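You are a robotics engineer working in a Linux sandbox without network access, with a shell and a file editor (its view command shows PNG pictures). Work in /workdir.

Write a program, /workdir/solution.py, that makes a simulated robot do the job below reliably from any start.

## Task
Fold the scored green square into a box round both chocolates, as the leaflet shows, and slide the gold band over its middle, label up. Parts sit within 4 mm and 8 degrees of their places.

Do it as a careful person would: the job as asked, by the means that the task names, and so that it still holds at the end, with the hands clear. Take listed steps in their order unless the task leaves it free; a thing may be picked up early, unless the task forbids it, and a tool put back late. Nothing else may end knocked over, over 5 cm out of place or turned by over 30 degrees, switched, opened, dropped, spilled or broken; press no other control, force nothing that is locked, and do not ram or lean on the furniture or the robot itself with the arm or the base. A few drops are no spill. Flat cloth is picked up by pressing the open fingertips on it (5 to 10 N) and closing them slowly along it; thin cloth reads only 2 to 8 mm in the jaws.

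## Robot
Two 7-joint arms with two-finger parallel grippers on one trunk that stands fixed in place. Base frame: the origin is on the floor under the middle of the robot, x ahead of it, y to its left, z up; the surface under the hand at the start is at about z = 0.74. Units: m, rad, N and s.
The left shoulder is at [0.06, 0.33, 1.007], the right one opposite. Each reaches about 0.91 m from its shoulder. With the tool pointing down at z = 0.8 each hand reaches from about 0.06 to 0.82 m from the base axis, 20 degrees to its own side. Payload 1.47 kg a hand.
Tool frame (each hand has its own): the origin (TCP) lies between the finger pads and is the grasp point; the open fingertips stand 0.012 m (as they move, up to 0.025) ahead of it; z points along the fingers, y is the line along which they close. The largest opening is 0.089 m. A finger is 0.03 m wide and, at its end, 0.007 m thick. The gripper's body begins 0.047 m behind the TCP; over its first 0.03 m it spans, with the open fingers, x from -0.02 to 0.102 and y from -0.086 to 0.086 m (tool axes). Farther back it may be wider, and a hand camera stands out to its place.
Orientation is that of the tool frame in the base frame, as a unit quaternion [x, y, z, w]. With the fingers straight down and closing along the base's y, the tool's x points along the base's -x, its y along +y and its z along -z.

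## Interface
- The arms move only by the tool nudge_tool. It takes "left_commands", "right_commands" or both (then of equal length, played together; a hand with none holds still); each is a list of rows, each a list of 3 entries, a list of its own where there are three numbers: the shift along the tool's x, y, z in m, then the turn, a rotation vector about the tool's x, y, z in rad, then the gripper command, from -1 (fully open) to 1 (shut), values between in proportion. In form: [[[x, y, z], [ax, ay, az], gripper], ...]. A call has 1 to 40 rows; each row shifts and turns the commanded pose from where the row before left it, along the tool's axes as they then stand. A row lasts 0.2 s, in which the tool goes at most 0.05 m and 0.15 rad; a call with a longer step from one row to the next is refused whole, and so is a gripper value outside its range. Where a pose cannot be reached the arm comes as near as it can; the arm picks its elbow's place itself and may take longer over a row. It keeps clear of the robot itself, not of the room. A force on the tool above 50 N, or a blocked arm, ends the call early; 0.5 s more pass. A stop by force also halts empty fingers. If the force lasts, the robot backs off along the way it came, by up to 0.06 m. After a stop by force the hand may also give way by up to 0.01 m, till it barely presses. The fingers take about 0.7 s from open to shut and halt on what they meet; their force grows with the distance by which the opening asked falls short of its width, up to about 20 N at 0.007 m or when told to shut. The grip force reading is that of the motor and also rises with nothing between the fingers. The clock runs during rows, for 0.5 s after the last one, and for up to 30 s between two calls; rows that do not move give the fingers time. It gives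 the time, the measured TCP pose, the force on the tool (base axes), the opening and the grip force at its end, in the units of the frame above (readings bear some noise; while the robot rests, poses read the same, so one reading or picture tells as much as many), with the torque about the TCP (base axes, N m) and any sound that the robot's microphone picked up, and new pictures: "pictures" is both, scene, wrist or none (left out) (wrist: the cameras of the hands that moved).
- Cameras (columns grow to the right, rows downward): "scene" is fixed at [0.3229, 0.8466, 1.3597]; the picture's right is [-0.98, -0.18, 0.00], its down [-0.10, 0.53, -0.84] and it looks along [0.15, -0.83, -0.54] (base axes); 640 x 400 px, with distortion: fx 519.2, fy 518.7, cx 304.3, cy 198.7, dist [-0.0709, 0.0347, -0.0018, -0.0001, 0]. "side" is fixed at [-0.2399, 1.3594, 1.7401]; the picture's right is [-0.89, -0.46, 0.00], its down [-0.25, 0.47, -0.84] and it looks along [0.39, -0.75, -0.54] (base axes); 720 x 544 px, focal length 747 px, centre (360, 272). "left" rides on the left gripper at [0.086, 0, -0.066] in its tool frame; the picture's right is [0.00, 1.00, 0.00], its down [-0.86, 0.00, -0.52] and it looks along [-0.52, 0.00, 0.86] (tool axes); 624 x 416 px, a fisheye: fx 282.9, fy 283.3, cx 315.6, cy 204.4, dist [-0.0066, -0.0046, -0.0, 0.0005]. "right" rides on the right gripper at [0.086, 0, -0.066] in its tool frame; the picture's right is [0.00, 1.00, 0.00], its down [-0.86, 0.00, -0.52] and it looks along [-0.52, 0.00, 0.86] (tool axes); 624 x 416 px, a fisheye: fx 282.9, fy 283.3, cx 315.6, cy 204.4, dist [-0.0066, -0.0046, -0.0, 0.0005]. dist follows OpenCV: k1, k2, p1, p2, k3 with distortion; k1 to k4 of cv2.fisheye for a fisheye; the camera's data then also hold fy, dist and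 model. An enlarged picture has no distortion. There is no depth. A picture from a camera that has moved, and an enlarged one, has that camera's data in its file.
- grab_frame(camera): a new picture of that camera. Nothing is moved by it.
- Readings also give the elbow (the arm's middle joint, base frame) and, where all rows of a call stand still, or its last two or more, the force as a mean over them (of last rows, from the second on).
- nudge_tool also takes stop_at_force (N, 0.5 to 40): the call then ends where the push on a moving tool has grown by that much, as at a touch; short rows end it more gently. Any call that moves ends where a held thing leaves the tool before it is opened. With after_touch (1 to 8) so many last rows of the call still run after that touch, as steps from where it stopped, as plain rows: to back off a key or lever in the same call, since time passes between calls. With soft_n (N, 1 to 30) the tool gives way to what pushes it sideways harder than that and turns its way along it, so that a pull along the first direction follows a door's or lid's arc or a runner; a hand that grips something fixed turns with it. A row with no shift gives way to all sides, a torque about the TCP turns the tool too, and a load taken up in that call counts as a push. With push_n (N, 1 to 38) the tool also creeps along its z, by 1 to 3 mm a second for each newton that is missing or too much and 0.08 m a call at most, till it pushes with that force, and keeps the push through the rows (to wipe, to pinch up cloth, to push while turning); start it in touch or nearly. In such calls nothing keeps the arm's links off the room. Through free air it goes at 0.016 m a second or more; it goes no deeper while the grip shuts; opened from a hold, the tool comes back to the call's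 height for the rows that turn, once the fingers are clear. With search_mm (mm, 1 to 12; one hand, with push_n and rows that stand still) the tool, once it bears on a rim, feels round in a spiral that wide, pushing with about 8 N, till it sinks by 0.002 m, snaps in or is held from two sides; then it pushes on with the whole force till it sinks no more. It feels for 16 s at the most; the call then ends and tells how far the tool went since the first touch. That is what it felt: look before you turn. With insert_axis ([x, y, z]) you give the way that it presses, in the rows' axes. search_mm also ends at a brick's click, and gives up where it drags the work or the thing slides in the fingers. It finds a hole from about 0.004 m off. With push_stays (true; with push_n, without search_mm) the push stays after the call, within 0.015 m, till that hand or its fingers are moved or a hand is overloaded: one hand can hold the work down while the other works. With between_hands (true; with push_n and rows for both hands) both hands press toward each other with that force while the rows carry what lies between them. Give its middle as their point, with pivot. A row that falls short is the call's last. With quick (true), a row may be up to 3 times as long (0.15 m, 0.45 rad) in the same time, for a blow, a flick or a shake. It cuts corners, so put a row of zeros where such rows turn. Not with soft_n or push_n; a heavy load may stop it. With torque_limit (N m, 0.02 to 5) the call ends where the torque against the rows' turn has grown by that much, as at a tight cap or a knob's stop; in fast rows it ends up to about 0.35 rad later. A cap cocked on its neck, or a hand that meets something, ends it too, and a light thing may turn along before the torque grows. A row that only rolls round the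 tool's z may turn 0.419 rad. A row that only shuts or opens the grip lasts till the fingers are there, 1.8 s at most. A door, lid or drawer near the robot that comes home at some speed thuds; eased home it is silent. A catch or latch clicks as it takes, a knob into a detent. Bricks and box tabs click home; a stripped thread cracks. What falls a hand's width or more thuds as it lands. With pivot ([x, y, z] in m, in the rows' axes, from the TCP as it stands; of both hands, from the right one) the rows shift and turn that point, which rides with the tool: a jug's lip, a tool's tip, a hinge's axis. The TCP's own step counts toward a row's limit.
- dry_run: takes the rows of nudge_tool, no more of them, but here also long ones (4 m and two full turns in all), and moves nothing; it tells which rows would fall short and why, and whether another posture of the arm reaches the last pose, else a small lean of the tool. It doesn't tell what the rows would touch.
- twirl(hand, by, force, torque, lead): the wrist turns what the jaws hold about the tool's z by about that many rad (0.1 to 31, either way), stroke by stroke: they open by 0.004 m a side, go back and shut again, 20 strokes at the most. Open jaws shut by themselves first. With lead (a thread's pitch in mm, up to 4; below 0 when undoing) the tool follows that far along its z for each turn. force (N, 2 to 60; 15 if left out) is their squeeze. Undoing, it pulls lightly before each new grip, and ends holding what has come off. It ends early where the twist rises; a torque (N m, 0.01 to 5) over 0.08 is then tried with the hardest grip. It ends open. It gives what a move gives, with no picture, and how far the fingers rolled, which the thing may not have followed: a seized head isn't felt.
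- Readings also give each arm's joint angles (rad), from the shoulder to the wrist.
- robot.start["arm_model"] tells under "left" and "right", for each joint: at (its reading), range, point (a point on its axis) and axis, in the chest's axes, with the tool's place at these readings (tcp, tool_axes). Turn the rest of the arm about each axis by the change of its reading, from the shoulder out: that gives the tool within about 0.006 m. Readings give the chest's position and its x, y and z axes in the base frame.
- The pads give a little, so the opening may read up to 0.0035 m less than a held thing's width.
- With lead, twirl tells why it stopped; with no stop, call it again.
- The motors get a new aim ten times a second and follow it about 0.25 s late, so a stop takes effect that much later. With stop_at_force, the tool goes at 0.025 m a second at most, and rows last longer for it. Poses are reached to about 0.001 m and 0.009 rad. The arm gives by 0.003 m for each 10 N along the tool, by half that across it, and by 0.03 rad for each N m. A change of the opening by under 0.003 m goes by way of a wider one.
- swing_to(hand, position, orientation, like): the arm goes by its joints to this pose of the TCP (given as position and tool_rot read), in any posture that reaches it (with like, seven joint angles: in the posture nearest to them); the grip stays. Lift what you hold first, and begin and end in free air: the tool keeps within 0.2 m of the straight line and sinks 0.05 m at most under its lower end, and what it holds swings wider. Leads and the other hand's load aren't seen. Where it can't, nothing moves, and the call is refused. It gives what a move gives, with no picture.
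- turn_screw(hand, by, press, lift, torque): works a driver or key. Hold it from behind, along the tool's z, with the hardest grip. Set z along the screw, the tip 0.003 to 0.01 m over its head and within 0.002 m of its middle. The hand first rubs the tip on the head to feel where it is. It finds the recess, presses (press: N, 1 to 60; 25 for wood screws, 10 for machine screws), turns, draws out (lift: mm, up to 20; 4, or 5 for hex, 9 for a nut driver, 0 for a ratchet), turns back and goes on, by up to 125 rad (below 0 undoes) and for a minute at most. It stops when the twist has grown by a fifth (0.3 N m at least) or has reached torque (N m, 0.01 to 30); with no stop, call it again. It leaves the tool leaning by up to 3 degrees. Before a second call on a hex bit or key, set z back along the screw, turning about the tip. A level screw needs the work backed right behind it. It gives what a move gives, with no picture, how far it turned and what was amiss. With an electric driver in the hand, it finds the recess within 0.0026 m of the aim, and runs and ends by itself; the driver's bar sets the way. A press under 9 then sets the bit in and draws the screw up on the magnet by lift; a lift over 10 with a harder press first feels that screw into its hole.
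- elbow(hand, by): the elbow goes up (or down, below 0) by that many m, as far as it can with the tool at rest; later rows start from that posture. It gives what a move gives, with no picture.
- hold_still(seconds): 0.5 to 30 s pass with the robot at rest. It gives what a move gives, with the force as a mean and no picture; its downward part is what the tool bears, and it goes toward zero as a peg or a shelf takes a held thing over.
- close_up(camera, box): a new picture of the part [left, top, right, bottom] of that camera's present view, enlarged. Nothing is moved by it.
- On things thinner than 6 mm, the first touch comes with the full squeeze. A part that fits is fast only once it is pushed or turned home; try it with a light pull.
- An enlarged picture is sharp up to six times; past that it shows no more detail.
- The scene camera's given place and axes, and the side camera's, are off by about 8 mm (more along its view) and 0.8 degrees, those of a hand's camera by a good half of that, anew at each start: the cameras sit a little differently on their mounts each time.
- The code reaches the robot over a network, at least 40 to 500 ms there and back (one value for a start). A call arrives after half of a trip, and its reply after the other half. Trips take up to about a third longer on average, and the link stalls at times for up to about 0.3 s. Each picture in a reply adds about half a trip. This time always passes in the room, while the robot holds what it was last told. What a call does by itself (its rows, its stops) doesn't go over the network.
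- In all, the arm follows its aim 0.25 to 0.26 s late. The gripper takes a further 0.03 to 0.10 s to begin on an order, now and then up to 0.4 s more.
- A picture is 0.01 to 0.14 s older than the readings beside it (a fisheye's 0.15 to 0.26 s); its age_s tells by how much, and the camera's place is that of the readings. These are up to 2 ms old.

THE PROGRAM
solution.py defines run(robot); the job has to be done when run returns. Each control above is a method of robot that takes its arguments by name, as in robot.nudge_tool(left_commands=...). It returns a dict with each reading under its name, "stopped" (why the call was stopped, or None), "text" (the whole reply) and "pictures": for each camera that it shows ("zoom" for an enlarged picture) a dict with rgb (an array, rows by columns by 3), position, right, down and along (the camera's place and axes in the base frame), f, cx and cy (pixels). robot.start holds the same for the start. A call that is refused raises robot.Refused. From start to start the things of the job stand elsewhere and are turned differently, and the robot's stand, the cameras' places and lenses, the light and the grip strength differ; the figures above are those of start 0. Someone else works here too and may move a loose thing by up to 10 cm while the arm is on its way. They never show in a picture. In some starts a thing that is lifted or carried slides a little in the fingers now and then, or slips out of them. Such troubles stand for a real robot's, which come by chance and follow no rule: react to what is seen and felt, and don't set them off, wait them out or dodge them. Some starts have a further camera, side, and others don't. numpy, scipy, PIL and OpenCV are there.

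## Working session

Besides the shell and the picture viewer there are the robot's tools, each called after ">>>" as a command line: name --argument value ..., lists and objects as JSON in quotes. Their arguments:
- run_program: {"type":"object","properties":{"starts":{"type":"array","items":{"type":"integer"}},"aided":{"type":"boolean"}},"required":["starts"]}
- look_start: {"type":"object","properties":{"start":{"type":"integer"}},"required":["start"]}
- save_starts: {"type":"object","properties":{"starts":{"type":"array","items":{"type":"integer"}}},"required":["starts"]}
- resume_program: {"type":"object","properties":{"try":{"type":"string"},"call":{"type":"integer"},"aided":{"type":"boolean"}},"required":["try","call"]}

Start 0 reads:
t: 0.0
left_position: [0.5298, 0.2956, 1.0031]
left_tool_rot: [-0.001, 1.0, 0.0, 0.0]
left_contact_force: [-0.4, -0.3, -0.3]
left_moment: [0.02, -0.02, 0.01]
left_width: 0.0889
left_finger_force: 0.0
left_joint angles: [-1.428, 0.428, 1.702, 1.936, -0.442, 1.293, -2.726]
left_elbow: [0.1283, 0.4402, 1.2773]
right_position: [0.4547, -0.0873, 0.9982]
right_tool_rot: [0.0, 1.0, 0.0, 0.0]
right_contact_force: [-0.1, -1.5, 0.4]
right_moment: [-0.01, 0.0, 0.0]
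right_width: 0.0889
right_finger_force: 0.1
right_joint angles: [0.478, -0.04, 0.072, 1.997, 0.003, 1.185, -2.594]
right_elbow: [0.0927, -0.3086, 1.3035]
chest position: [0.0001, -0.0001, 1.0073]
chest axes: [[1.0, 0.0004, 0.0], [-0.0004, 1.0, 0.0], [0.0, 0.0, 1.0]]
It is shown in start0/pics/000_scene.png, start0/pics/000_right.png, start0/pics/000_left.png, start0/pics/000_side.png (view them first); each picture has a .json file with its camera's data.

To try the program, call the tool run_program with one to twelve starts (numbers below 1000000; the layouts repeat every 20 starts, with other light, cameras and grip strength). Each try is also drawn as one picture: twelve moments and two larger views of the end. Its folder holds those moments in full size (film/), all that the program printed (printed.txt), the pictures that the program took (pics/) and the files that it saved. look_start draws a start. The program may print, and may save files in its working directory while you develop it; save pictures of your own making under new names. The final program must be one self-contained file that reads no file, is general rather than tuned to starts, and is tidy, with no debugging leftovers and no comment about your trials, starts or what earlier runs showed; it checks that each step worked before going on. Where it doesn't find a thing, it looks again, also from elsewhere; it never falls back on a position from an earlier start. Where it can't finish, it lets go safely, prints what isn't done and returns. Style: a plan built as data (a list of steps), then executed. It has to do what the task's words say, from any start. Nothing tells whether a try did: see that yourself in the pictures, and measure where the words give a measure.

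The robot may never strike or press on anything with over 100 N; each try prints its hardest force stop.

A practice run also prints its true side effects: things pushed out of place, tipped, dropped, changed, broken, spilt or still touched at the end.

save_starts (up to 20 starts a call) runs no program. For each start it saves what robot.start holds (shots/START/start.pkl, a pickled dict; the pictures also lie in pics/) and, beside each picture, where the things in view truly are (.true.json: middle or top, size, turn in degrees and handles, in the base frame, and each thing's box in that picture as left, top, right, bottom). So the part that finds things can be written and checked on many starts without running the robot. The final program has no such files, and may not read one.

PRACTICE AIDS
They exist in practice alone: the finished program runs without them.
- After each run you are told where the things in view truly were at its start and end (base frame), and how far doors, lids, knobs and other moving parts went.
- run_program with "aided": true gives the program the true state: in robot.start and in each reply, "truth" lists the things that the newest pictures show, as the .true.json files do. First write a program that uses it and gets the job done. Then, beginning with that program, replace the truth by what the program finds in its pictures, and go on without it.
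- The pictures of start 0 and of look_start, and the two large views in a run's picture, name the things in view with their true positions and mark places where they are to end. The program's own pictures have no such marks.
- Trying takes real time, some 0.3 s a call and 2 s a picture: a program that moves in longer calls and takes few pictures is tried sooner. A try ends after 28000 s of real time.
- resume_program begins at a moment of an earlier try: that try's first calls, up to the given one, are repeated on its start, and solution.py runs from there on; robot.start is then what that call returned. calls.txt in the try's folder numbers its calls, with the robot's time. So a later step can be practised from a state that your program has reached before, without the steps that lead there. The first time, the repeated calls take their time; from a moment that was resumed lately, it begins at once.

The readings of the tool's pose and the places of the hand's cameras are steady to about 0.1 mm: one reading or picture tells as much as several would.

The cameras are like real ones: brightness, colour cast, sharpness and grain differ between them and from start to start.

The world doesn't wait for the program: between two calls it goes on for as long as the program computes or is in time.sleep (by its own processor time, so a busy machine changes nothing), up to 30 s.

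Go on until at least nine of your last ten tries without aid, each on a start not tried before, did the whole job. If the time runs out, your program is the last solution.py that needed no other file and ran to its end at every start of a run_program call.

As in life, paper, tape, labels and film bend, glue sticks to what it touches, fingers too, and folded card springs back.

```bash
cd /workdir; ls -laR . | head -60; cat start0/pics/*.json | head -150
```

```text
.:
total 16
drwxr-xr-x  4 agent agent 4096 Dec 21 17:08 .
drwxr-xr-x 22 root  root  4096 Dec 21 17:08 ..
drwxr-xr-x  2 agent agent 4096 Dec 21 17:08 pics
drwxr-xr-x  3 agent agent 4096 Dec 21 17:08 start0

./pics:
total 8
drwxr-xr-x 2 agent agent 4096 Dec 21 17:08 .
drwxr-xr-x 4 agent agent 4096 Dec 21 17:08 ..

./start0:
total 12
drwxr-xr-x 3 agent agent 4096 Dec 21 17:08 .
drwxr-xr-x 4 agent agent 4096 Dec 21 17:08 ..
drwxr-xr-x 2 agent agent 4096 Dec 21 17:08 pics

./start0/pics:
total 1480
drwxr-xr-x 2 agent agent   4096 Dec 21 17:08 .
drwxr-xr-x 3 agent agent   4096 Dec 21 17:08 ..
-rw-r--r-- 1 agent agent    268 Jan  1  1970 000_left.json
-rw-r--r-- 1 agent agent 328525 Jan  1  1970 000_left.png
-rw-r--r-- 1 agent agent    267 Jan  1  1970 000_right.json
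-rw-r--r-- 1 agent agent 321261 Jan  1  1970 000_right.png
-rw-r--r-- 1 agent agent    277 Jan  1  1970 000_scene.json
-rw-r--r-- 1 agent agent 342029 Jan  1  1970 000_scene.png
-rw-r--r-- 1 agent agent    199 Jan  1  1970 000_side.json
-rw-r--r-- 1 agent agent 489013 Jan  1  1970 000_side.png
{"position": [0.4434, 0.2957, 1.069], "right": [-0.0016, 1.0, 0.0001], "down": [0.8556, 0.0013, 0.5177], "along": [0.5177, 0.001, -0.8556], "f": 282.9, "cx": 315.6, "cy": 204.4, "fy": 283.3, "dist": [-0.0066, -0.0046, -0.0, 0.0005], "model": "fisheye", "age_s": 0.198}{"position": [0.368, -0.0862, 1.064], "right": [-0.0013, 1.0, 0.0001], "down": [0.8554, 0.0011, 0.518], "along": [0.518, 0.0008, -0.8554], "f": 282.9, "cx": 315.6, "cy": 204.4, "fy": 283.3, "dist": [-0.0066, -0.0046, -0.0, 0.0005], "model": "fisheye", "age_s": 0.158}{"position": [0.3229, 0.8466, 1.3597], "right": [-0.9843, -0.1763, 0.0], "down": [-0.0957, 0.5345, -0.8397], "along": [0.148, -0.8266, -0.543], "f": 519.2, "cx": 304.3, "cy": 198.7, "fy": 518.7, "dist": [-0.0709, 0.0347, -0.0018, -0.0001, 0], "model": "radial", "age_s": 0.056}{"position": [-0.2399, 1.3594, 1.7401], "right": [-0.8861, -0.4636, 0.0], "down": [-0.248, 0.4741, -0.8448], "along": [0.3916, -0.7486, -0.5351], "f": 747.3, "cx": 360.0, "cy": 272.0, "age_s": 0.045}
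```

View /workdir/start0/pics/000_scene.png

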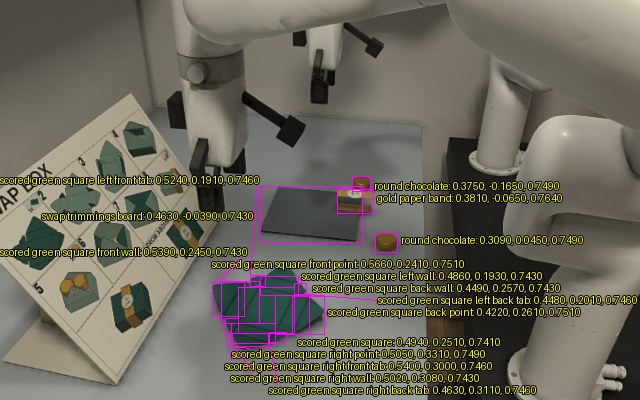

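View /workdir/start0/pics/000_right.png

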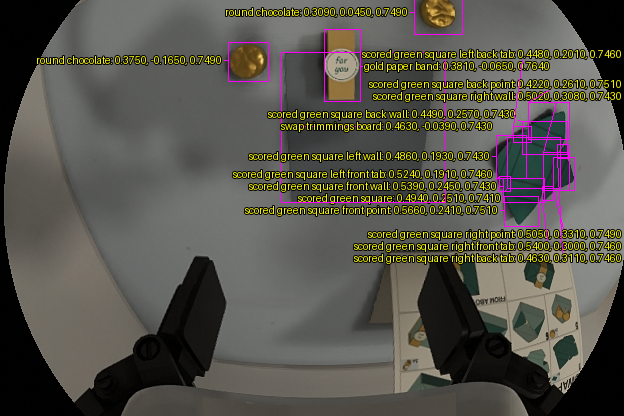

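View /workdir/start0/pics/000_left.png

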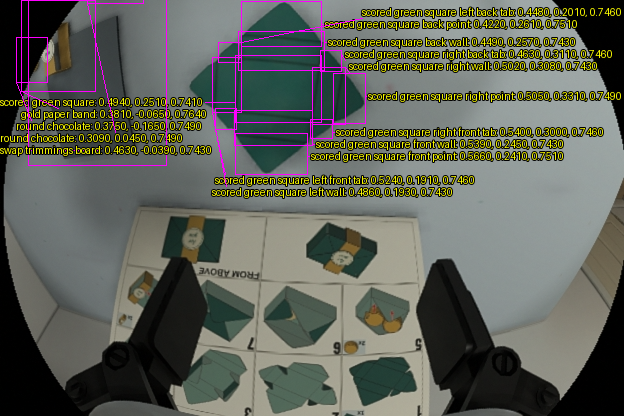

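View /workdir/start0/pics/000_side.png

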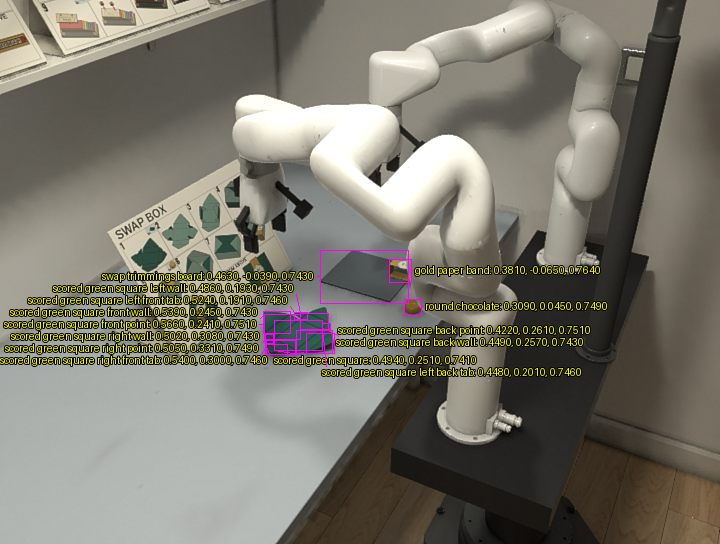

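>>> save_starts --starts '[0,1,2,3,4,5,6,7,8,9,10,11,12,13,14,15,16,17,18,19]'

```text
shots/0: start.pkl, pics/000_scene.true.json, pics/000_right.true.json, pics/000_left.true.json, pics/000_side.true.json
shots/1: start.pkl, pics/000_scene.true.json, pics/000_right.true.json, pics/000_left.true.json, pics/000_side.true.json
shots/2: start.pkl, pics/000_scene.true.json, pics/000_right.true.json, pics/000_left.true.json, pics/000_side.true.json
shots/3: start.pkl, pics/000_scene.true.json, pics/000_right.true.json, pics/000_left.true.json, pics/000_side.true.json
shots/4: start.pkl, pics/000_scene.true.json, pics/000_right.true.json, pics/000_left.true.json, pics/000_side.true.json
shots/5: start.pkl, pics/000_scene.true.json, pics/000_right.true.json, pics/000_left.true.json, pics/000_side.true.json
shots/6: start.pkl, pics/000_scene.true.json, pics/000_right.true.json, pics/000_left.true.json, pics/000_side.true.json
shots/7: start.pkl, pics/000_scene.true.json, pics/000_right.true.json, pics/000_left.true.json, pics/000_side.true.json
shots/8: start.pkl, pics/000_scene.true.json, pics/000_right.true.json, pics/000_left.true.json, pics/000_side.true.json
shots/9: start.pkl, pics/000_scene.true.json, pics/000_right.true.json, pics/000_left.true.json, pics/000_side.true.json
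shots/10: start.pkl, pics/000_scene.true.json, pics/000_right.true.json, pics/000_left.true.json, pics/000_side.true.json
shots/11: start.pkl, pics/000_scene.true.json, pics/000_right.true.json, pics/000_left.true.json, pics/000_side.true.json
shots/12: start.pkl, pics/000_scene.true.json, pics/000_right.true.json, pics/000_left.true.json, pics/000_side.true.json
shots/13: start.pkl, pics/000_scene.true.json, pics/000_right.true.json, pics/000_left.true.json, pics/000_side.true.json
shots/14: start.pkl, pics/000_scene.true.json, pics/000_right.true.json, pics/000_left.true.json, pics/000_side.true.json
shots/15: start.pkl, pics/000_scene.true.json, pics/000_right.true.json, pics/000_left.true.json, pics/000_side.true.json
shots/16: start.pkl, pics/000_scene.true.json, pics/000_right.true.json, pics/000_left.true.json, pics/000_side.true.json
shots/17: start.pkl, pics/000_scene.true.json, pics/000_right.true.json, pics/000_left.true.json, pics/000_side.true.json
shots/18: start.pkl, pics/000_scene.true.json, pics/000_right.true.json, pics/000_left.true.json, pics/000_side.true.json
shots/19: start.pkl, pics/000_scene.true.json, pics/000_right.true.json, pics/000_left.true.json, pics/000_side.true.json
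```

```bash
cd /workdir; nproc; free -g; python3 -c "import sys,numpy,scipy,cv2,PIL;print(sys.version,numpy.__version__,scipy.__version__,cv2.__version__)"; pip list 2>/dev/null | head -50
```

```text
2
               total        used        free      shared  buff/cache   available
Mem:               3           0           3           0           0           3
Swap:              0           0           0
3.13.15 (main, Aug  5 2026, 12:25:43) [GCC 15.3.0] 2.3.5 1.16.1 4.12.0
```

```bash
cd /workdir; ls -R shots/0; python3 -c "
import json
for c in ['scene','left']:
    d=json.load(open(f'shots/0/pics/000_{c}.true.json'))
    print(c)
    if isinstance(d,dict):
        for k,v in d.items(): print(k,v)
    else:
        for v in d: print(v)
import pickle
s=pickle.load(open('shots/0/start.pkl','rb'))
for k,v in s.items():
    if k=='pictures':
        for c,p in v.items(): print(c,{a:(b if a!='rgb' else b.shape) for a,b in p.items()})
    else: print(k,v)
"
```

```text
shots/0:
pics
start.pkl

shots/0/pics:
000_left.json
000_left.png
000_left.true.json
000_right.json
000_right.png
000_right.true.json
000_scene.json
000_scene.png
000_scene.true.json
000_side.json
000_side.png
000_side.true.json
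scene
time_s 0.0
things [{'name': 'scored green square', 'centre': [0.494, 0.251, 0.741], 'size': [0.09, 0.064, 0.001], 'yaw': 82.0, 'tilt': 0, 'foot_top_z': [0.74, 0.741], 'box': [238, 287, 294, 333]}, {'name': 'gold paper band', 'centre': [0.381, -0.065, 0.764], 'size': [0.034, 0.072, 0.036], 'yaw': 91.0, 'tilt': 0, 'foot_top_z': [0.746, 0.782], 'box': [337, 189, 373, 213]}, {'name': 'round chocolate', 'centre': [0.375, -0.165, 0.749], 'size': [0.04, 0.04, 0.018], 'yaw': 154.0, 'tilt': 0, 'foot_top_z': [0.74, 0.758], 'box': [352, 176, 370, 191]}, {'name': 'round chocolate', 'centre': [0.309, 0.045, 0.749], 'size': [0.04, 0.04, 0.018], 'yaw': 43.0, 'tilt': 0, 'foot_top_z': [0.74, 0.758], 'box': [375, 233, 397, 252]}, {'name': 'scored green square right point', 'centre': [0.505, 0.331, 0.749], 'handles': [[0.506, 0.34, 0.754]], 'moves': 'turns', 'axis': [0.99, -0.14, 0.0], 'pivot': [0.503, 0.321, 0.745], 'now': 16.0, 'shut_open': [90.0, 0.0], 'box': [232, 333, 268, 346]}, {'name': 'scored green square right front tab', 'centre': [0.54, 0.3, 0.746], 'handles': [[0.543, 0.293, 0.746]], 'moves': 'turns', 'axis': [-0.14, -0.98, -0.16], 'pivot': [0.532, 0.304, 0.743], 'now': 22.0, 'shut_open': [90.0, 0.0], 'box': [225, 318, 238, 333]}, {'name': 'swap trimmings board', 'centre': [0.463, -0.039, 0.743], 'size': [0.17, 0.19, 0.006], 'yaw': -90.0, 'tilt': 0, 'foot_top_z': [0.74, 0.746], 'box': [260, 186, 362, 242]}, {'name': 'scored green square front point', 'centre': [0.566, 0.241, 0.751], 'handles': [[0.582, 0.239, 0.759]], 'moves': 'turns', 'axis': [-0.14, -0.99, 0.0], 'pivot': [0.552, 0.243, 0.745], 'now': 16.0, 'shut_open': [86.0, 0.0], 'box': [212, 282, 244, 316]}, {'name': 'scored green square right wall', 'centre': [0.502, 0.308, 0.743], 'moves': 'turns', 'axis': [0.99,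 -0.14, 0.0], 'pivot': [0.5, 0.295, 0.741], 'now': 8.9, 'shut_open': [90.0, 0.0], 'box': [231, 323, 275, 343]}, {'name': 'scored green square front wall', 'centre': [0.539, 0.245, 0.743], 'moves': 'turns', 'axis': [-0.14, -0.99, 0.0], 'pivot': [0.525, 0.246, 0.741], 'now': 9.0, 'shut_open': [90.0, 0.0], 'box': [221, 281, 259, 323]}, {'name': 'scored green square right back tab', 'centre': [0.463, 0.311, 0.746], 'handles': [[0.458, 0.306, 0.746]], 'moves': 'turns', 'axis': [0.14, 0.98, 0.16], 'pivot': [0.472, 0.312, 0.743], 'now': 22.0, 'shut_open': [90.0, 0.0], 'box': [269, 332, 286, 342]}, {'name': 'scored green square back wall', 'centre': [0.449, 0.257, 0.743], 'moves': 'turns', 'axis': [0.14, 0.99, 0.0], 'pivot': [0.462, 0.255, 0.741], 'now': 9.0, 'shut_open': [90.0, 0.0], 'box': [275, 295, 309, 334]}, {'name': 'scored green square back point', 'centre': [0.422, 0.261, 0.751], 'handles': [[0.405, 0.263, 0.759]], 'moves': 'turns', 'axis': [0.14, 0.99, 0.0], 'pivot': [0.435, 0.259, 0.745], 'now': 16.0, 'shut_open': [90.0, 0.0], 'box': [292, 296, 324, 334]}, {'name': 'scored green square left front tab', 'centre': [0.524, 0.191, 0.746], 'handles': [[0.53, 0.196, 0.746]], 'moves': 'turns', 'axis': [-0.14, -0.98, 0.16], 'pivot': [0.516, 0.189, 0.743], 'now': 22.0, 'shut_open': [90.0, 0.0], 'box': [250, 275, 265, 286]}, {'name': 'scored green square left wall', 'centre': [0.486, 0.193, 0.743], 'moves': 'turns', 'axis': [-0.99, 0.14, 0.0], 'pivot': [0.488, 0.206, 0.741], 'now': 8.9, 'shut_open': [90.0, 0.0], 'box': [260, 276, 298, 295]}, {'name': 'scored green square left back tab', 'centre': [0.448, 0.201, 0.746], 'handles': [[0.445, 0.209, 0.746]], 'moves': 'turns', 'axis': [0.14, 0.98, -0.16], 'pivot': [0.456, 0.198, 0.743], 'now': 22.0, 'shut_open': [90.0, 0.0], 'box':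 [294, 283, 306, 294]}]
left
time_s 0.0
things [{'name': 'scored green square', 'centre': [0.494, 0.251, 0.741], 'size': [0.09, 0.064, 0.001], 'yaw': 82.0, 'tilt': 0, 'foot_top_z': [0.74, 0.741], 'box': [235, 55, 321, 122]}, {'name': 'gold paper band', 'centre': [0.381, -0.065, 0.764], 'size': [0.034, 0.072, 0.036], 'yaw': 91.0, 'tilt': 0, 'foot_top_z': [0.746, 0.782], 'box': [21, 0, 95, 91]}, {'name': 'round chocolate', 'centre': [0.375, -0.165, 0.749], 'size': [0.04, 0.04, 0.018], 'yaw': 154.0, 'tilt': 0, 'foot_top_z': [0.74, 0.758], 'box': [16, 37, 47, 82]}, {'name': 'round chocolate', 'centre': [0.309, 0.045, 0.749], 'size': [0.04, 0.04, 0.018], 'yaw': 43.0, 'tilt': 0, 'foot_top_z': [0.74, 0.758], 'box': [87, -52, 143, 3]}, {'name': 'scored green square right point', 'centre': [0.505, 0.331, 0.749], 'handles': [[0.506, 0.34, 0.754]], 'moves': 'turns', 'axis': [0.99, -0.14, 0.0], 'pivot': [0.503, 0.321, 0.745], 'now': 16.0, 'shut_open': [90.0, 0.0], 'box': [333, 73, 365, 123]}, {'name': 'scored green square right front tab', 'centre': [0.54, 0.3, 0.746], 'handles': [[0.543, 0.293, 0.746]], 'moves': 'turns', 'axis': [-0.14, -0.98, -0.16], 'pivot': [0.532, 0.304, 0.743], 'now': 22.0, 'shut_open': [90.0, 0.0], 'box': [310, 119, 332, 138]}, {'name': 'swap trimmings board', 'centre': [0.463, -0.039, 0.743], 'size': [0.17, 0.19, 0.006], 'yaw': -90.0, 'tilt': 0, 'foot_top_z': [0.74, 0.746], 'box': [28, -1, 166, 165]}, {'name': 'scored green square front point', 'centre': [0.566, 0.241, 0.751], 'handles': [[0.582, 0.239, 0.759]], 'moves': 'turns', 'axis': [-0.14, -0.99, 0.0], 'pivot': [0.552, 0.243, 0.745], 'now': 16.0, 'shut_open': [86.0, 0.0], 'box': [235, 133, 307, 174]}, {'name': 'scored green square right wall', 'centre': [0.502, 0.308, 0.743], 'moves': 'turns', 'axis':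 [0.99, -0.14, 0.0], 'pivot': [0.5, 0.295, 0.741], 'now': 8.9, 'shut_open': [90.0, 0.0], 'box': [312, 67, 345, 124]}, {'name': 'scored green square front wall', 'centre': [0.539, 0.245, 0.743], 'moves': 'turns', 'axis': [-0.14, -0.99, 0.0], 'pivot': [0.525, 0.246, 0.741], 'now': 9.0, 'shut_open': [90.0, 0.0], 'box': [234, 110, 312, 145]}, {'name': 'scored green square right back tab', 'centre': [0.463, 0.311, 0.746], 'handles': [[0.458, 0.306, 0.746]], 'moves': 'turns', 'axis': [0.14, 0.98, 0.16], 'pivot': [0.472, 0.312, 0.743], 'now': 22.0, 'shut_open': [90.0, 0.0], 'box': [320, 50, 341, 71]}, {'name': 'scored green square back wall', 'centre': [0.449, 0.257, 0.743], 'moves': 'turns', 'axis': [0.14, 0.99, 0.0], 'pivot': [0.462, 0.255, 0.741], 'now': 9.0, 'shut_open': [90.0, 0.0], 'box': [238, 31, 324, 70]}, {'name': 'scored green square back point', 'centre': [0.422, 0.261, 0.751], 'handles': [[0.405, 0.263, 0.759]], 'moves': 'turns', 'axis': [0.14, 0.99, 0.0], 'pivot': [0.435, 0.259, 0.745], 'now': 16.0, 'shut_open': [90.0, 0.0], 'box': [241, 1, 321, 46]}, {'name': 'scored green square left front tab', 'centre': [0.524, 0.191, 0.746], 'handles': [[0.53, 0.196, 0.746]], 'moves': 'turns', 'axis': [-0.14, -0.98, 0.16], 'pivot': [0.516, 0.189, 0.743], 'now': 22.0, 'shut_open': [90.0, 0.0], 'box': [215, 108, 236, 129]}, {'name': 'scored green square left wall', 'centre': [0.486, 0.193, 0.743], 'moves': 'turns', 'axis': [-0.99, 0.14, 0.0], 'pivot': [0.488, 0.206, 0.741], 'now': 8.9, 'shut_open': [90.0, 0.0], 'box': [212, 57, 241, 112]}, {'name': 'scored green square left back tab', 'centre': [0.448, 0.201, 0.746], 'handles': [[0.445, 0.209, 0.746]], 'moves': 'turns', 'axis': [0.14, 0.98, -0.16], 'pivot': [0.456, 0.198, 0.743], 'now': 22.0, 'shut_open': [90.0, 0.0], 'box': [218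, 42, 241, 62]}]
stopped None
text t: 0.0
left_position: [0.5298, 0.2956, 1.0031]
left_tool_rot: [-0.001, 1.0, 0.0, 0.0]
left_contact_force: [-0.4, -0.3, -0.3]
left_moment: [0.02, -0.02, 0.01]
left_width: 0.0889
left_finger_force: 0.0
left_joint angles: [-1.428, 0.428, 1.702, 1.936, -0.442, 1.293, -2.726]
left_elbow: [0.1283, 0.4402, 1.2773]
right_position: [0.4547, -0.0873, 0.9982]
right_tool_rot: [0.0, 1.0, 0.0, 0.0]
right_contact_force: [-0.1, -1.5, 0.4]
right_moment: [-0.01, 0.0, 0.0]
right_width: 0.0889
right_finger_force: 0.1
right_joint angles: [0.478, -0.04, 0.072, 1.997, 0.003, 1.185, -2.594]
right_elbow: [0.0927, -0.3086, 1.3035]
chest position: [0.0001, -0.0001, 1.0073]
chest axes: [[1.0, 0.0004, 0.0], [-0.0004, 1.0, 0.0], [0.0, 0.0, 1.0]]
t 0.0
left_position [0.5298, 0.2956, 1.0031]
left_tool_rot [-0.001, 1.0, 0.0, 0.0]
left_contact_force [-0.4, -0.3, -0.3]
left_moment [0.02, -0.02, 0.01]
left_width 0.0889
left_finger_force 0.0
left_joint angles [-1.428, 0.428, 1.702, 1.936, -0.442, 1.293, -2.726]
left_elbow [0.1283, 0.4402, 1.2773]
right_position [0.4547, -0.0873, 0.9982]
right_tool_rot [0.0, 1.0, 0.0, 0.0]
right_contact_force [-0.1, -1.5, 0.4]
right_moment [-0.01, 0.0, 0.0]
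right_width 0.0889
right_finger_force 0.1
right_joint angles [0.478, -0.04, 0.072, 1.997, 0.003, 1.185, -2.594]
right_elbow [0.0927, -0.3086, 1.3035]
chest position [0.0001, -0.0001, 1.0073]
chest axes [[1.0, 0.0004, 0.0], [-0.0004, 1.0, 0.0], [0.0, 0.0, 1.0]]
scene {'position': array([0.3229, 0.8466, 1.3597]), 'right': array([-0.9843, -0.1763,  0.    ]), 'down': array([-0.0957,  0.5345, -0.8397]), 'along': array([ 0.148 , -0.8266, -0.543 ]), 'f': 519.2, 'cx': 304.3, 'cy': 198.7, 'fy': 518.7, 'dist': array([-0.0709,  0.0347, -0.0018, -0.0001,  0.    ]), 'model': 'radial', 'age_s': 0.056, 'rgb': (400, 640, 3)}
right {'position': array([ 0.368 , -0.0862,  1.064 ]), 'right': array([-1.3e-03,  1.0e+00,  1.0e-04]), 'down': array([0.8554, 0.0011, 0.518 ]), 'along': array([ 5.180e-01,  8.000e-04, -8.554e-01]), 'f': 282.9, 'cx': 315.6, 'cy': 204.4, 'fy': 283.3, 'dist': array([-0.0066, -0.0046, -0.    ,  0.0005]), 'model': 'fisheye', 'age_s': 0.158, 'rgb': (416, 624, 3)}
left {'position': array([0.4434, 0.2957, 1.069 ]), 'right': array([-1.6e-03,  1.0e+00,  1.0e-04]), 'down': array([0.8556, 0.0013, 0.5177]), 'along': array([ 0.5177,  0.001 , -0.8556]), 'f': 282.9, 'cx': 315.6, 'cy': 204.4, 'fy': 283.3, 'dist': array([-0.0066, -0.0046, -0.    ,  0.0005]), 'model': 'fisheye', 'age_s': 0.198, 'rgb': (416, 624, 3)}
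side {'position': array([-0.2399,  1.3594,  1.7401]), 'right': array([-0.8861, -0.4636,  0.    ]), 'down': array([-0.248 ,  0.4741, -0.8448]), 'along': array([ 0.3916, -0.7486, -0.5351]), 'f': 747.3, 'cx': 360.0, 'cy': 272.0, 'age_s': 0.045, 'rgb': (544, 720, 3)}
arm_model {'left': {'at': [-1.4275, 0.42691, 1.70152, 1.93557, -0.44122, 1.29277, -2.72551], 'range': [[-3.05433, 3.05433], [-2.02458, 2.05949], [-3.05433, 3.05433], [-0.05236, 3.15905], [-3.05433, 3.05433], [-1.65806, 3.10669], [-3.05433, 3.05433]], 'point': [[0.06, 0.33, 0.0], [0.06, 0.33, 0.0], [0.0773, 0.4501, 0.2667], [0.1279, 0.4365, 0.2695], [0.4602, 0.326, 0.243], [0.4602, 0.326, 0.243], [0.5298, 0.2954, 0.146]], 'axis': [[0.0, 0.0, -1.0], [-0.9898, 0.1427, 0.0], [-0.0591, -0.4098, -0.9103], [0.2578, 0.8747, -0.4105], [-0.8799, 0.3881, 0.2743], [0.4036, 0.9149, 0.0002], [-0.0002, -0.0001, 1.0]], 'slides': [False, False, False, False, False, False, False], 'tcp': [0.5298, 0.2954, -0.0038], 'tool_axes': [[-1.0, -0.0007, -0.0002], [-0.0007, 1.0, 0.0001], [0.0002, 0.0001, -1.0]]}, 'right': {'at': [0.47822, -0.04014, 0.07226, 1.99648, 0.00314, 1.18508, -2.59286], 'range': [[-3.05433, 3.05433], [-2.02458, 2.05949], [-3.05433, 3.05433], [-0.05236, 3.15905], [-3.05433, 3.05433], [-1.65806, 3.10669], [-3.05433, 3.05433]], 'point': [[0.06, -0.33, 0.0], [0.06, -0.33, 0.0], [0.0495, -0.3354, 0.2928], [0.0943, -0.308, 0.2949], [0.3897, -0.1269, 0.2379], [0.3897, -0.1269, 0.2379], [0.4545, -0.0872, 0.1409]], 'axis': [[0.0, 0.0, 1.0], [-0.4602, 0.8878, 0.0], [-0.0357, -0.0185, 0.9992], [-0.523, 0.8523, -0.0029], [0.7903, 0.4837, -0.3761], [-0.522, 0.8529, 0.0], [0.0001, 0.0, -1.0]], 'slides': [False, False, False, False, False, False, False], 'tcp': [0.4545, -0.0872, -0.0089], 'tool_axes': [[-1.0, -0.0004, -0.0001], [-0.0004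, 1.0, 0.0], [0.0001, 0.0, -1.0]]}}
```

```bash
cd /workdir; cat > tools_dev.py <<'E'
E
python3 - <<'E'
import json,glob
for s in range(20):
    th={}
    for f in glob.glob(f'/workdir/shots/{s}/pics/*.true.json'):
        for t in json.load(open(f))['things']:
            key=t['name']+(str(t['centre']) if 'choc' in t['name'] else '')
            th[key]=t
    import pickle
    st=pickle.load(open(f'/workdir/shots/{s}/start.pkl','rb'))
    print('---',s,list(st['pictures']),st['left_position'],st['right_position'],st['chest position'])
    for k,t in th.items():
        if 'size' in t: print('  ',t['name'],t['centre'],t['size'],t['yaw'],t['foot_top_z'])
    print('   ',[(k.replace('scored green square ',''),t['now'],t['shut_open'][0]) for k,t in sorted(th.items()) if 'now' in t])
E
python3 - <<'E'
from PIL import Image
ims=[Image.open(f'/workdir/shots/{s}/pics/000_scene.png') for s in range(20)]
print([i.size for i in ims])
W=Image.new('RGB',(480*4,300*5))
for k,i in enumerate(ims): W.paste(i.resize((480,300)),((k%4)*480,(k//4)*300))
W.save('/workdir/all_scene.png')
E
```

```text
--- 0 ['scene', 'right', 'left', 'side'] [0.5298, 0.2956, 1.0031] [0.4547, -0.0873, 0.9982] [0.0001, -0.0001, 1.0073]
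   scored green square [0.494, 0.251, 0.741] [0.09, 0.064, 0.001] 82.0 [0.74, 0.741]
   gold paper band [0.381, -0.065, 0.764] [0.034, 0.072, 0.036] 91.0 [0.746, 0.782]
   round chocolate [0.375, -0.165, 0.749] [0.04, 0.04, 0.018] 154.0 [0.74, 0.758]
   round chocolate [0.309, 0.045, 0.749] [0.04, 0.04, 0.018] 43.0 [0.74, 0.758]
   swap trimmings board [0.463, -0.039, 0.743] [0.17, 0.19, 0.006] -90.0 [0.74, 0.746]
    [('back point', 16.0, 90.0), ('back wall', 9.0, 90.0), ('front point', 16.0, 86.0), ('front wall', 9.0, 90.0), ('left back tab', 22.0, 90.0), ('left front tab', 22.0, 90.0), ('left wall', 8.9, 90.0), ('right back tab', 22.0, 90.0), ('right front tab', 22.0, 90.0), ('right point', 16.0, 90.0), ('right wall', 8.9, 90.0)]
--- 1 ['scene', 'right', 'left', 'side'] [0.3903, 0.3074, 1.0706] [0.4586, -0.0618, 1.0137] [-0.0001, -0.0001, 1.007]
   scored green square [0.492, 0.241, 0.741] [0.09, 0.064, 0.001] -19.0 [0.74, 0.741]
   gold paper band [0.38, -0.011, 0.764] [0.034, 0.072, 0.036] 38.0 [0.746, 0.782]
   round chocolate [0.441, -0.102, 0.755] [0.04, 0.04, 0.018] 80.0 [0.746, 0.764]
   round chocolate [0.56, 0.046, 0.749] [0.04, 0.04, 0.018] 96.0 [0.74, 0.758]
   swap trimmings board [0.418, -0.092, 0.743] [0.17, 0.19, 0.006] -96.0 [0.74, 0.746]
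    [('back point', 16.0, 90.0), ('back wall', 9.0, 90.0), ('front point', 16.0, 86.0), ('front wall', 9.0, 90.0), ('left back tab', 22.0, 90.0), ('left front tab', 22.0, 90.0), ('left point', 16.0, 90.0), ('left wall', 8.9, 90.0), ('right back tab', 22.0, 90.0), ('right front tab', 22.0, 90.0), ('right wall', 8.9, 90.0)]
--- 2 ['scene', 'right', 'left', 'side'] [0.4227, 0.1881, 1.0125] [0.4285, -0.1748, 1.0113] [0.0, -0.0, 1.007]
   scored green square [0.348, 0.141, 0.741] [0.09, 0.064, 0.001] 67.0 [0.74, 0.741]
   gold paper band [0.34, -0.015, 0.758] [0.034, 0.072, 0.036] -33.0 [0.74, 0.776]
   round chocolate [0.389, -0.142, 0.755] [0.04, 0.04, 0.018] -124.0 [0.746, 0.764]
   round chocolate [0.557, -0.145, 0.753] [0.04, 0.04, 0.018] 67.0 [0.739, 0.767]
   swap trimmings board [0.46, -0.104, 0.743] [0.17, 0.19, 0.006] -123.0 [0.74, 0.746]
    [('back point', 16.0, 90.0), ('back wall', 9.0, 90.0), ('front point', 16.0, 86.0), ('front wall', 9.0, 90.0), ('left front tab', 22.0, 90.0), ('left point', 16.0, 90.0), ('left wall', 8.9, 90.0), ('right back tab', 22.0, 90.0), ('right front tab', 22.0, 90.0), ('right point', 16.0, 90.0), ('right wall', 8.9, 90.0)]
--- 3 ['scene', 'right', 'left', 'side'] [0.4687, 0.2916, 1.028] [0.5089, -0.1741, 0.9774] [0.0, 0.0002, 1.0069]
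   scored green square [0.459, 0.186, 0.741] [0.09, 0.064, 0.001] 7.0 [0.74, 0.741]
   gold paper band [0.377, 0.007, 0.764] [0.034, 0.072, 0.036] 5.0 [0.746, 0.782]
   round chocolate [0.448, -0.154, 0.749] [0.04, 0.04, 0.018] 171.0 [0.74, 0.758]
   round chocolate [0.46, 0.031, 0.755] [0.04, 0.04, 0.018] -74.0 [0.746, 0.764]
   swap trimmings board [0.407, -0.038, 0.743] [0.17, 0.19, 0.006] -65.0 [0.74, 0.746]
    [('back point', 16.0, 90.0), ('back wall', 9.0, 90.0), ('front wall', 9.0, 90.0), ('left back tab', 22.0, 90.0), ('left front tab', 22.0, 90.0), ('left point', 16.0, 90.0), ('left wall', 8.9, 90.0), ('right back tab', 22.0, 90.0), ('right front tab', 22.0, 90.0), ('right point', 16.0, 90.0), ('right wall', 8.9, 90.0)]
--- 4 ['scene', 'right', 'left', 'side'] [0.4201, 0.3258, 1.0331] [0.4626, 0.0118, 1.0168] [-0.0002, -0.0001, 1.0071]
   scored green square [0.31, 0.282, 0.741] [0.09, 0.064, 0.001] 45.0 [0.74, 0.741]
   gold paper band [0.389, 0.07, 0.762] [0.034, 0.072, 0.036] -9.0 [0.74, 0.783]
   round chocolate [0.346, 0.169, 0.749] [0.04, 0.04, 0.018] -161.0 [0.74, 0.758]
   round chocolate [0.505, -0.127, 0.752] [0.04, 0.04, 0.018] 39.0 [0.739, 0.766]
   swap trimmings board [0.402, -0.045, 0.743] [0.17, 0.19, 0.006] -97.0 [0.74, 0.746]
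    [('back point', 16.0, 90.0), ('back wall', 9.0, 90.0), ('front point', 16.0, 86.0), ('front wall', 9.0, 90.0), ('left back tab', 22.0, 90.0), ('left front tab', 22.0, 90.0), ('left wall', 8.9, 90.0), ('right back tab', 22.0, 90.0), ('right front tab', 22.0, 90.0), ('right point', 16.0, 90.0), ('right wall', 8.9, 90.0)]
--- 5 ['scene', 'right', 'left', 'side'] [0.3654, 0.1407, 1.0806] [0.4333, -0.1632, 1.0645] [-0.0001, -0.0, 1.007]
   scored green square [0.312, 0.187, 0.741] [0.09, 0.064, 0.001] -146.0 [0.74, 0.741]
   gold paper band [0.328, -0.185, 0.764] [0.034, 0.072, 0.036] 168.0 [0.746, 0.782]
   round chocolate [0.517, -0.143, 0.753] [0.04, 0.04, 0.018] -176.0 [0.739, 0.766]
   round chocolate [0.506, 0.005, 0.749] [0.04, 0.04, 0.018] 64.0 [0.74, 0.758]
   swap trimmings board [0.41, -0.156, 0.743] [0.17, 0.19, 0.006] -93.0 [0.74, 0.746]
    [('back point', 16.0, 90.0), ('back wall', 9.0, 90.0), ('front point', 16.0, 86.0), ('front wall', 9.0, 90.0), ('left back tab', 22.0, 90.0), ('left front tab', 22.0, 90.0), ('left point', 16.0, 90.0), ('left wall', 8.9, 90.0), ('right back tab', 22.0, 90.0), ('right point', 16.0, 90.0), ('right wall', 8.9, 90.0)]
--- 6 ['scene', 'right', 'left', 'side'] [0.4421, 0.2484, 1.0118] [0.4158, -0.2032, 1.0196] [-0.0001, -0.0, 1.0071]
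   scored green square [0.468, 0.176, 0.741] [0.09, 0.064, 0.001] -175.0 [0.74, 0.741]
   gold paper band [0.353, -0.163, 0.764] [0.034, 0.072, 0.036] 150.0 [0.746, 0.782]
   round chocolate [0.588, -0.118, 0.749] [0.04, 0.04, 0.018] -153.0 [0.74, 0.758]
   round chocolate [0.355, -0.019, 0.755] [0.04, 0.04, 0.018] 0.0 [0.746, 0.764]
    [('back point', 16.0, 90.0), ('back wall', 9.0, 90.0), ('front point', 16.0, 86.0), ('front wall', 9.0, 90.0), ('left back tab', 22.0, 90.0), ('left front tab', 22.0, 90.0), ('left point', 16.0, 90.0), ('left wall', 8.9, 90.0), ('right back tab', 22.0, 90.0), ('right front tab', 22.0, 90.0), ('right point', 16.0, 90.0), ('right wall', 8.9, 90.0)]
--- 7 ['scene', 'right', 'left', 'side'] [0.4199, 0.1953, 1.063] [0.4245, -0.184, 1.0298] [-0.0, -0.0, 1.0067]
   scored green square [0.474, 0.137, 0.741] [0.09, 0.064, 0.001] -160.0 [0.74, 0.741]
   gold paper band [0.367, 0.048, 0.764] [0.034, 0.072, 0.036] 23.0 [0.746, 0.782]
   round chocolate [0.594, -0.102, 0.749] [0.04, 0.04, 0.018] 154.0 [0.74, 0.758]
   round chocolate [0.482, -0.188, 0.749] [0.04, 0.04, 0.018] -28.0 [0.74, 0.758]
   swap trimmings board [0.449, -0.032, 0.743] [0.17, 0.19, 0.006] -91.0 [0.74, 0.746]
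    [('back point', 16.0, 90.0), ('back wall', 9.0, 90.0), ('front point', 16.0, 86.0), ('front wall', 9.0, 90.0), ('left front tab', 22.0, 90.0), ('left point', 16.0, 90.0), ('left wall', 8.9, 90.0), ('right back tab', 22.0, 90.0), ('right front tab', 22.0, 90.0), ('right point', 16.0, 90.0), ('right wall', 8.9, 90.0)]
--- 8 ['scene', 'right', 'left', 'side'] [0.4949, 0.4072, 0.9905] [0.4626, -0.0062, 1.0272] [-0.0, 0.0, 1.007]
   scored green square [0.493, 0.22, 0.741] [0.09, 0.064, 0.001] -122.0 [0.74, 0.741]
   gold paper band [0.605, 0.116, 0.761] [0.034, 0.072, 0.036] -39.0 [0.74, 0.783]
   round chocolate [0.445, 0.052, 0.755] [0.04, 0.04, 0.018] 18.0 [0.746, 0.764]
   round chocolate [0.596, 0.371, 0.749] [0.04, 0.04, 0.018] 99.0 [0.74, 0.758]
   swap trimmings board [0.488, 0.026, 0.743] [0.17, 0.19, 0.006] -105.0 [0.74, 0.746]
    [('back point', 16.0, 90.0), ('back wall', 9.0, 90.0), ('front point', 16.0, 86.0), ('front wall', 9.0, 90.0), ('left back tab', 22.0, 90.0), ('left front tab', 22.0, 90.0), ('left point', 16.0, 90.0), ('left wall', 8.9, 90.0), ('right back tab', 22.0, 90.0), ('right front tab', 22.0, 90.0), ('right point', 16.0, 90.0)]
--- 9 ['scene', 'right', 'left', 'side'] [0.4332, 0.1627, 1.0293] [0.4412, -0.1403, 0.9932] [-0.0001, 0.0002, 1.0071]
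   scored green square [0.418, 0.191, 0.741] [0.09, 0.064, 0.001] 173.0 [0.74, 0.741]
   gold paper band [0.534, 0.031, 0.758] [0.034, 0.072, 0.036] 35.0 [0.74, 0.776]
   round chocolate [0.64, -0.218, 0.749] [0.04, 0.04, 0.018] -166.0 [0.74, 0.758]
   round chocolate [0.608, -0.099, 0.749] [0.04, 0.04, 0.018] -47.0 [0.74, 0.758]
   swap trimmings board [0.439, -0.156, 0.743] [0.17, 0.19, 0.006] -89.0 [0.74, 0.746]
    [('back point', 16.0, 90.0), ('back wall', 9.0, 90.0), ('front point', 16.0, 86.0), ('front wall', 9.0, 90.0), ('left back tab', 22.0, 90.0), ('left front tab', 22.0, 90.0), ('left point', 16.0, 90.0), ('left wall', 8.9, 90.0), ('right back tab', 22.0, 90.0), ('right point', 16.0, 90.0), ('right wall', 8.9, 90.0)]
--- 10 ['scene', 'right', 'left', 'side'] [0.4408, 0.1405, 1.0486] [0.4197, -0.1952, 1.0749] [-0.0001, -0.0, 1.007]
   scored green square [0.433, 0.111, 0.741] [0.09, 0.064, 0.001] -177.0 [0.74, 0.741]
   gold paper band [0.516, -0.155, 0.762] [0.034, 0.072, 0.036] 131.0 [0.74, 0.785]
   round chocolate [0.535, -0.05, 0.749] [0.04, 0.04, 0.018] 43.0 [0.74, 0.758]
   round chocolate [0.439, -0.081, 0.752] [0.04, 0.04, 0.018] 15.0 [0.74, 0.765]
    [('back point', 16.0, 90.0), ('back wall', 9.0, 90.0), ('front point', 16.0, 86.0), ('front wall', 9.0, 90.0), ('left back tab', 22.0, 90.0), ('left front tab', 22.0, 90.0), ('left point', 16.0, 90.0), ('left wall', 8.9, 90.0), ('right back tab', 22.0, 90.0), ('right front tab', 22.0, 90.0), ('right point', 16.0, 90.0), ('right wall', 8.9, 90.0)]
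--- 11 ['scene', 'right', 'left', 'side'] [0.3863, 0.0632, 1.0758] [0.4529, -0.2961, 0.9932] [0.0001, 0.0002, 1.007]
   scored green square [0.445, 0.076, 0.741] [0.09, 0.064, 0.001] -134.0 [0.74, 0.741]
   gold paper band [0.377, -0.285, 0.758] [0.034, 0.072, 0.036] -92.0 [0.74, 0.776]
   round chocolate [0.65, -0.193, 0.749] [0.04, 0.04, 0.018] -162.0 [0.74, 0.758]
   round chocolate [0.47, -0.103, 0.755] [0.04, 0.04, 0.018] -80.0 [0.746, 0.764]
   swap trimmings board [0.495, -0.13, 0.743] [0.17, 0.19, 0.006] -87.0 [0.74, 0.746]
    [('back point', 16.0, 90.0), ('back wall', 9.0, 90.0), ('front point', 16.0, 86.0), ('front wall', 9.0, 90.0), ('left front tab', 22.0, 90.0), ('left point', 16.0, 90.0), ('left wall', 8.9, 90.0), ('right back tab', 22.0, 90.0), ('right front tab', 22.0, 90.0), ('right point', 16.0, 90.0), ('right wall', 8.9, 90.0)]
--- 12 ['scene', 'right', 'left', 'side'] [0.3608, 0.2901, 1.0829] [0.4618, -0.0316, 1.0152] [0.0001, 0.0, 1.0071]
   scored green square [0.469, 0.272, 0.741] [0.09, 0.064, 0.001] 178.0 [0.74, 0.741]
   gold paper band [0.385, 0.052, 0.763] [0.034, 0.072, 0.036] 134.0 [0.74, 0.785]
   round chocolate [0.397, -0.116, 0.755] [0.04, 0.04, 0.018] -151.0 [0.746, 0.764]
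   round chocolate [0.509, 0.139, 0.749] [0.04, 0.04, 0.018] -58.0 [0.74, 0.758]
   swap trimmings board [0.425, -0.05, 0.743] [0.17, 0.19, 0.006] -96.0 [0.74, 0.746]
    [('back point', 16.0, 90.0), ('back wall', 9.0, 90.0), ('front point', 16.0, 86.0), ('front wall', 9.0, 90.0), ('left back tab', 22.0, 90.0), ('left front tab', 22.0, 90.0), ('left wall', 8.9, 90.0), ('right back tab', 22.0, 90.0), ('right front tab', 22.0, 90.0), ('right point', 16.0, 90.0), ('right wall', 8.9, 90.0)]
--- 13 ['scene', 'right', 'left', 'side'] [0.4651, 0.3557, 1.0723] [0.5, -0.1065, 0.9988] [0.0002, 0.0, 1.007]
   scored green square [0.463, 0.179, 0.741] [0.09, 0.064, 0.001] 149.0 [0.74, 0.741]
   gold paper band [0.353, -0.153, 0.764] [0.034, 0.072, 0.036] -105.0 [0.746, 0.782]
   round chocolate [0.315, -0.039, 0.755] [0.04, 0.04, 0.018] -152.0 [0.746, 0.764]
   round chocolate [0.277, 0.148, 0.749] [0.04, 0.04, 0.018] 179.0 [0.74, 0.758]
   swap trimmings board [0.396, -0.1, 0.743] [0.17, 0.19, 0.006] -89.0 [0.74, 0.746]
   swap box leaflet [0.703, 0.15, 0.873] [0.42, 0.193, 0.265] -90.0 [0.74, 1.005]
    [('back point', 16.0, 90.0), ('back wall', 9.0, 90.0), ('front point', 16.0, 86.0), ('front wall', 9.0, 90.0), ('left back tab', 22.0, 90.0), ('left point', 16.0, 90.0), ('left wall', 8.9, 90.0), ('right front tab', 22.0, 90.0), ('right point', 16.0, 90.0), ('right wall', 8.9, 90.0)]
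--- 14 ['scene', 'right', 'left', 'side'] [0.2936, 0.4045, 1.0309] [0.4973, 0.0096, 1.0413] [0.0001, 0.0002, 1.0069]
   scored green square [0.368, 0.345, 0.741] [0.09, 0.064, 0.001] 88.0 [0.74, 0.741]
   gold paper band [0.52, 0.029, 0.761] [0.034, 0.072, 0.036] -110.0 [0.74, 0.783]
   round chocolate [0.407, 0.2, 0.749] [0.04, 0.04, 0.018] -81.0 [0.74, 0.758]
   round chocolate [0.475, 0.206, 0.749] [0.04, 0.04, 0.018] -50.0 [0.74, 0.758]
   swap trimmings board [0.387, -0.002, 0.743] [0.17, 0.19, 0.006] -102.0 [0.74, 0.746]
    [('back point', 16.0, 90.0), ('back wall', 9.0, 90.0), ('front point', 16.0, 86.0), ('front wall', 9.0, 90.0), ('left back tab', 22.0, 90.0), ('left point', 16.0, 90.0), ('left wall', 8.9, 90.0), ('right back tab', 22.0, 90.0), ('right front tab', 22.0, 90.0), ('right point', 16.0, 90.0), ('right wall', 8.9, 90.0)]
--- 15 ['scene', 'right', 'left', 'side'] [0.4488, 0.113, 0.9991] [0.4108, -0.2134, 1.0645] [0.0001, 0.0001, 1.007]
   scored green square [0.519, 0.09, 0.741] [0.09, 0.064, 0.001] 100.0 [0.74, 0.741]
   gold paper band [0.389, -0.268, 0.762] [0.034, 0.072, 0.036] -34.0 [0.74, 0.785]
   round chocolate [0.611, -0.074, 0.749] [0.04, 0.04, 0.018] 80.0 [0.74, 0.758]
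   round chocolate [0.422, -0.119, 0.755] [0.04, 0.04, 0.018] 102.0 [0.746, 0.764]
    [('back point', 16.0, 90.0), ('back wall', 9.0, 90.0), ('front point', 16.0, 86.0), ('front wall', 9.0, 90.0), ('left back tab', 22.0, 90.0), ('left front tab', 22.0, 90.0), ('left point', 16.0, 90.0), ('left wall', 8.9, 90.0), ('right back tab', 22.0, 90.0), ('right front tab', 22.0, 90.0), ('right point', 16.0, 90.0), ('right wall', 8.9, 90.0)]
--- 16 ['scene', 'right', 'left', 'side'] [0.4604, 0.3025, 1.0025] [0.4358, -0.1566, 1.0479] [-0.0, 0.0001, 1.007]
   scored green square [0.475, 0.127, 0.741] [0.09, 0.064, 0.001] -151.0 [0.74, 0.741]
   gold paper band [0.256, 0.077, 0.758] [0.034, 0.072, 0.036] 168.0 [0.74, 0.776]
   round chocolate [0.368, 0.045, 0.749] [0.04, 0.04, 0.018] -170.0 [0.74, 0.758]
   round chocolate [0.537, -0.163, 0.749] [0.04, 0.04, 0.018] -140.0 [0.74, 0.758]
   swap trimmings board [0.396, -0.14, 0.743] [0.17, 0.19, 0.006] -87.0 [0.74, 0.746]
   swap box leaflet [0.701, 0.116, 0.873] [0.42, 0.193, 0.265] -92.0 [0.74, 1.005]
    [('back wall', 9.0, 90.0), ('front point', 16.0, 86.0), ('front wall', 9.0, 90.0), ('left back tab', 22.0, 90.0), ('left front tab', 22.0, 90.0), ('left point', 16.0, 90.0), ('left wall', 8.9, 90.0), ('right front tab', 22.0, 90.0), ('right point', 16.0, 90.0), ('right wall', 8.9, 90.0)]
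--- 17 ['scene', 'right', 'left', 'side'] [0.4256, 0.1823, 1.0424] [0.3931, -0.2444, 1.0828] [-0.0, 0.0001, 1.007]
   scored green square [0.362, 0.199, 0.741] [0.09, 0.064, 0.001] 77.0 [0.74, 0.741]
   gold paper band [0.472, -0.246, 0.758] [0.034, 0.072, 0.036] 6.0 [0.74, 0.776]
   round chocolate [0.464, -0.087, 0.755] [0.04, 0.04, 0.018] -8.0 [0.746, 0.764]
   round chocolate [0.337, -0.197, 0.753] [0.04, 0.04, 0.018] 91.0 [0.739, 0.768]
    [('back point', 16.0, 90.0), ('back wall', 9.0, 90.0), ('front point', 16.0, 86.0), ('front wall', 9.0, 90.0), ('left back tab', 22.0, 90.0), ('left front tab', 22.0, 90.0), ('left point', 16.0, 90.0), ('left wall', 8.9, 90.0), ('right back tab', 22.0, 90.0), ('right front tab', 22.0, 90.0), ('right point', 16.0, 90.0), ('right wall', 8.9, 90.0)]
--- 18 ['scene', 'right', 'left', 'side'] [0.4339, 0.2357, 0.991] [0.4374, -0.1507, 1.0096] [0.0, 0.0, 1.0071]
   scored green square [0.4, 0.193, 0.741] [0.09, 0.064, 0.001] 87.0 [0.74, 0.741]
   gold paper band [0.293, -0.147, 0.764] [0.034, 0.072, 0.036] 123.0 [0.746, 0.782]
   round chocolate [0.322, 0.027, 0.749] [0.04, 0.04, 0.018] -36.0 [0.74, 0.758]
   round chocolate [0.492, -0.108, 0.753] [0.04, 0.04, 0.018] 76.0 [0.739, 0.767]
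    [('back point', 16.0, 90.0), ('back wall', 9.0, 90.0), ('front point', 16.0, 86.0), ('front wall', 9.0, 90.0), ('left back tab', 22.0, 90.0), ('left front tab', 22.0, 90.0), ('left point', 16.0, 90.0), ('left wall', 8.9, 90.0), ('right back tab', 22.0, 90.0), ('right front tab', 22.0, 90.0), ('right point', 16.0, 90.0), ('right wall', 8.9, 90.0)]
--- 19 ['scene', 'right', 'left', 'side'] [0.4177, 0.1994, 1.0805] [0.4407, -0.1411, 1.0594] [-0.0001, 0.0001, 1.0072]
   scored green square [0.411, 0.171, 0.741] [0.09, 0.064, 0.001] 172.0 [0.74, 0.741]
   gold paper band [0.558, 0.17, 0.758] [0.034, 0.072, 0.036] -38.0 [0.74, 0.776]
   round chocolate [0.366, -0.128, 0.752] [0.04, 0.04, 0.018] 109.0 [0.739, 0.765]
   round chocolate [0.53, -0.181, 0.749] [0.04, 0.04, 0.018] -172.0 [0.74, 0.758]
   swap trimmings board [0.471, -0.061, 0.743] [0.17, 0.19, 0.006] -85.0 [0.74, 0.746]
    [('back point', 16.0, 90.0), ('back wall', 9.0, 90.0), ('front point', 16.0, 86.0), ('front wall', 9.0, 90.0), ('left back tab', 22.0, 90.0), ('left front tab', 22.0, 90.0), ('left point', 16.0, 90.0), ('left wall', 8.9, 90.0), ('right front tab', 22.0, 90.0), ('right point', 16.0, 90.0), ('right wall', 8.9, 90.0)]
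[(640, 400), (640, 400), (640, 400), (640, 400), (640, 400), (640, 400), (640, 400), (640, 400), (640, 400), (640, 400), (640, 400), (640, 400), (640, 400), (640, 400), (640, 400), (640, 400), (640, 400), (640, 400), (640, 400), (640, 400)]
```

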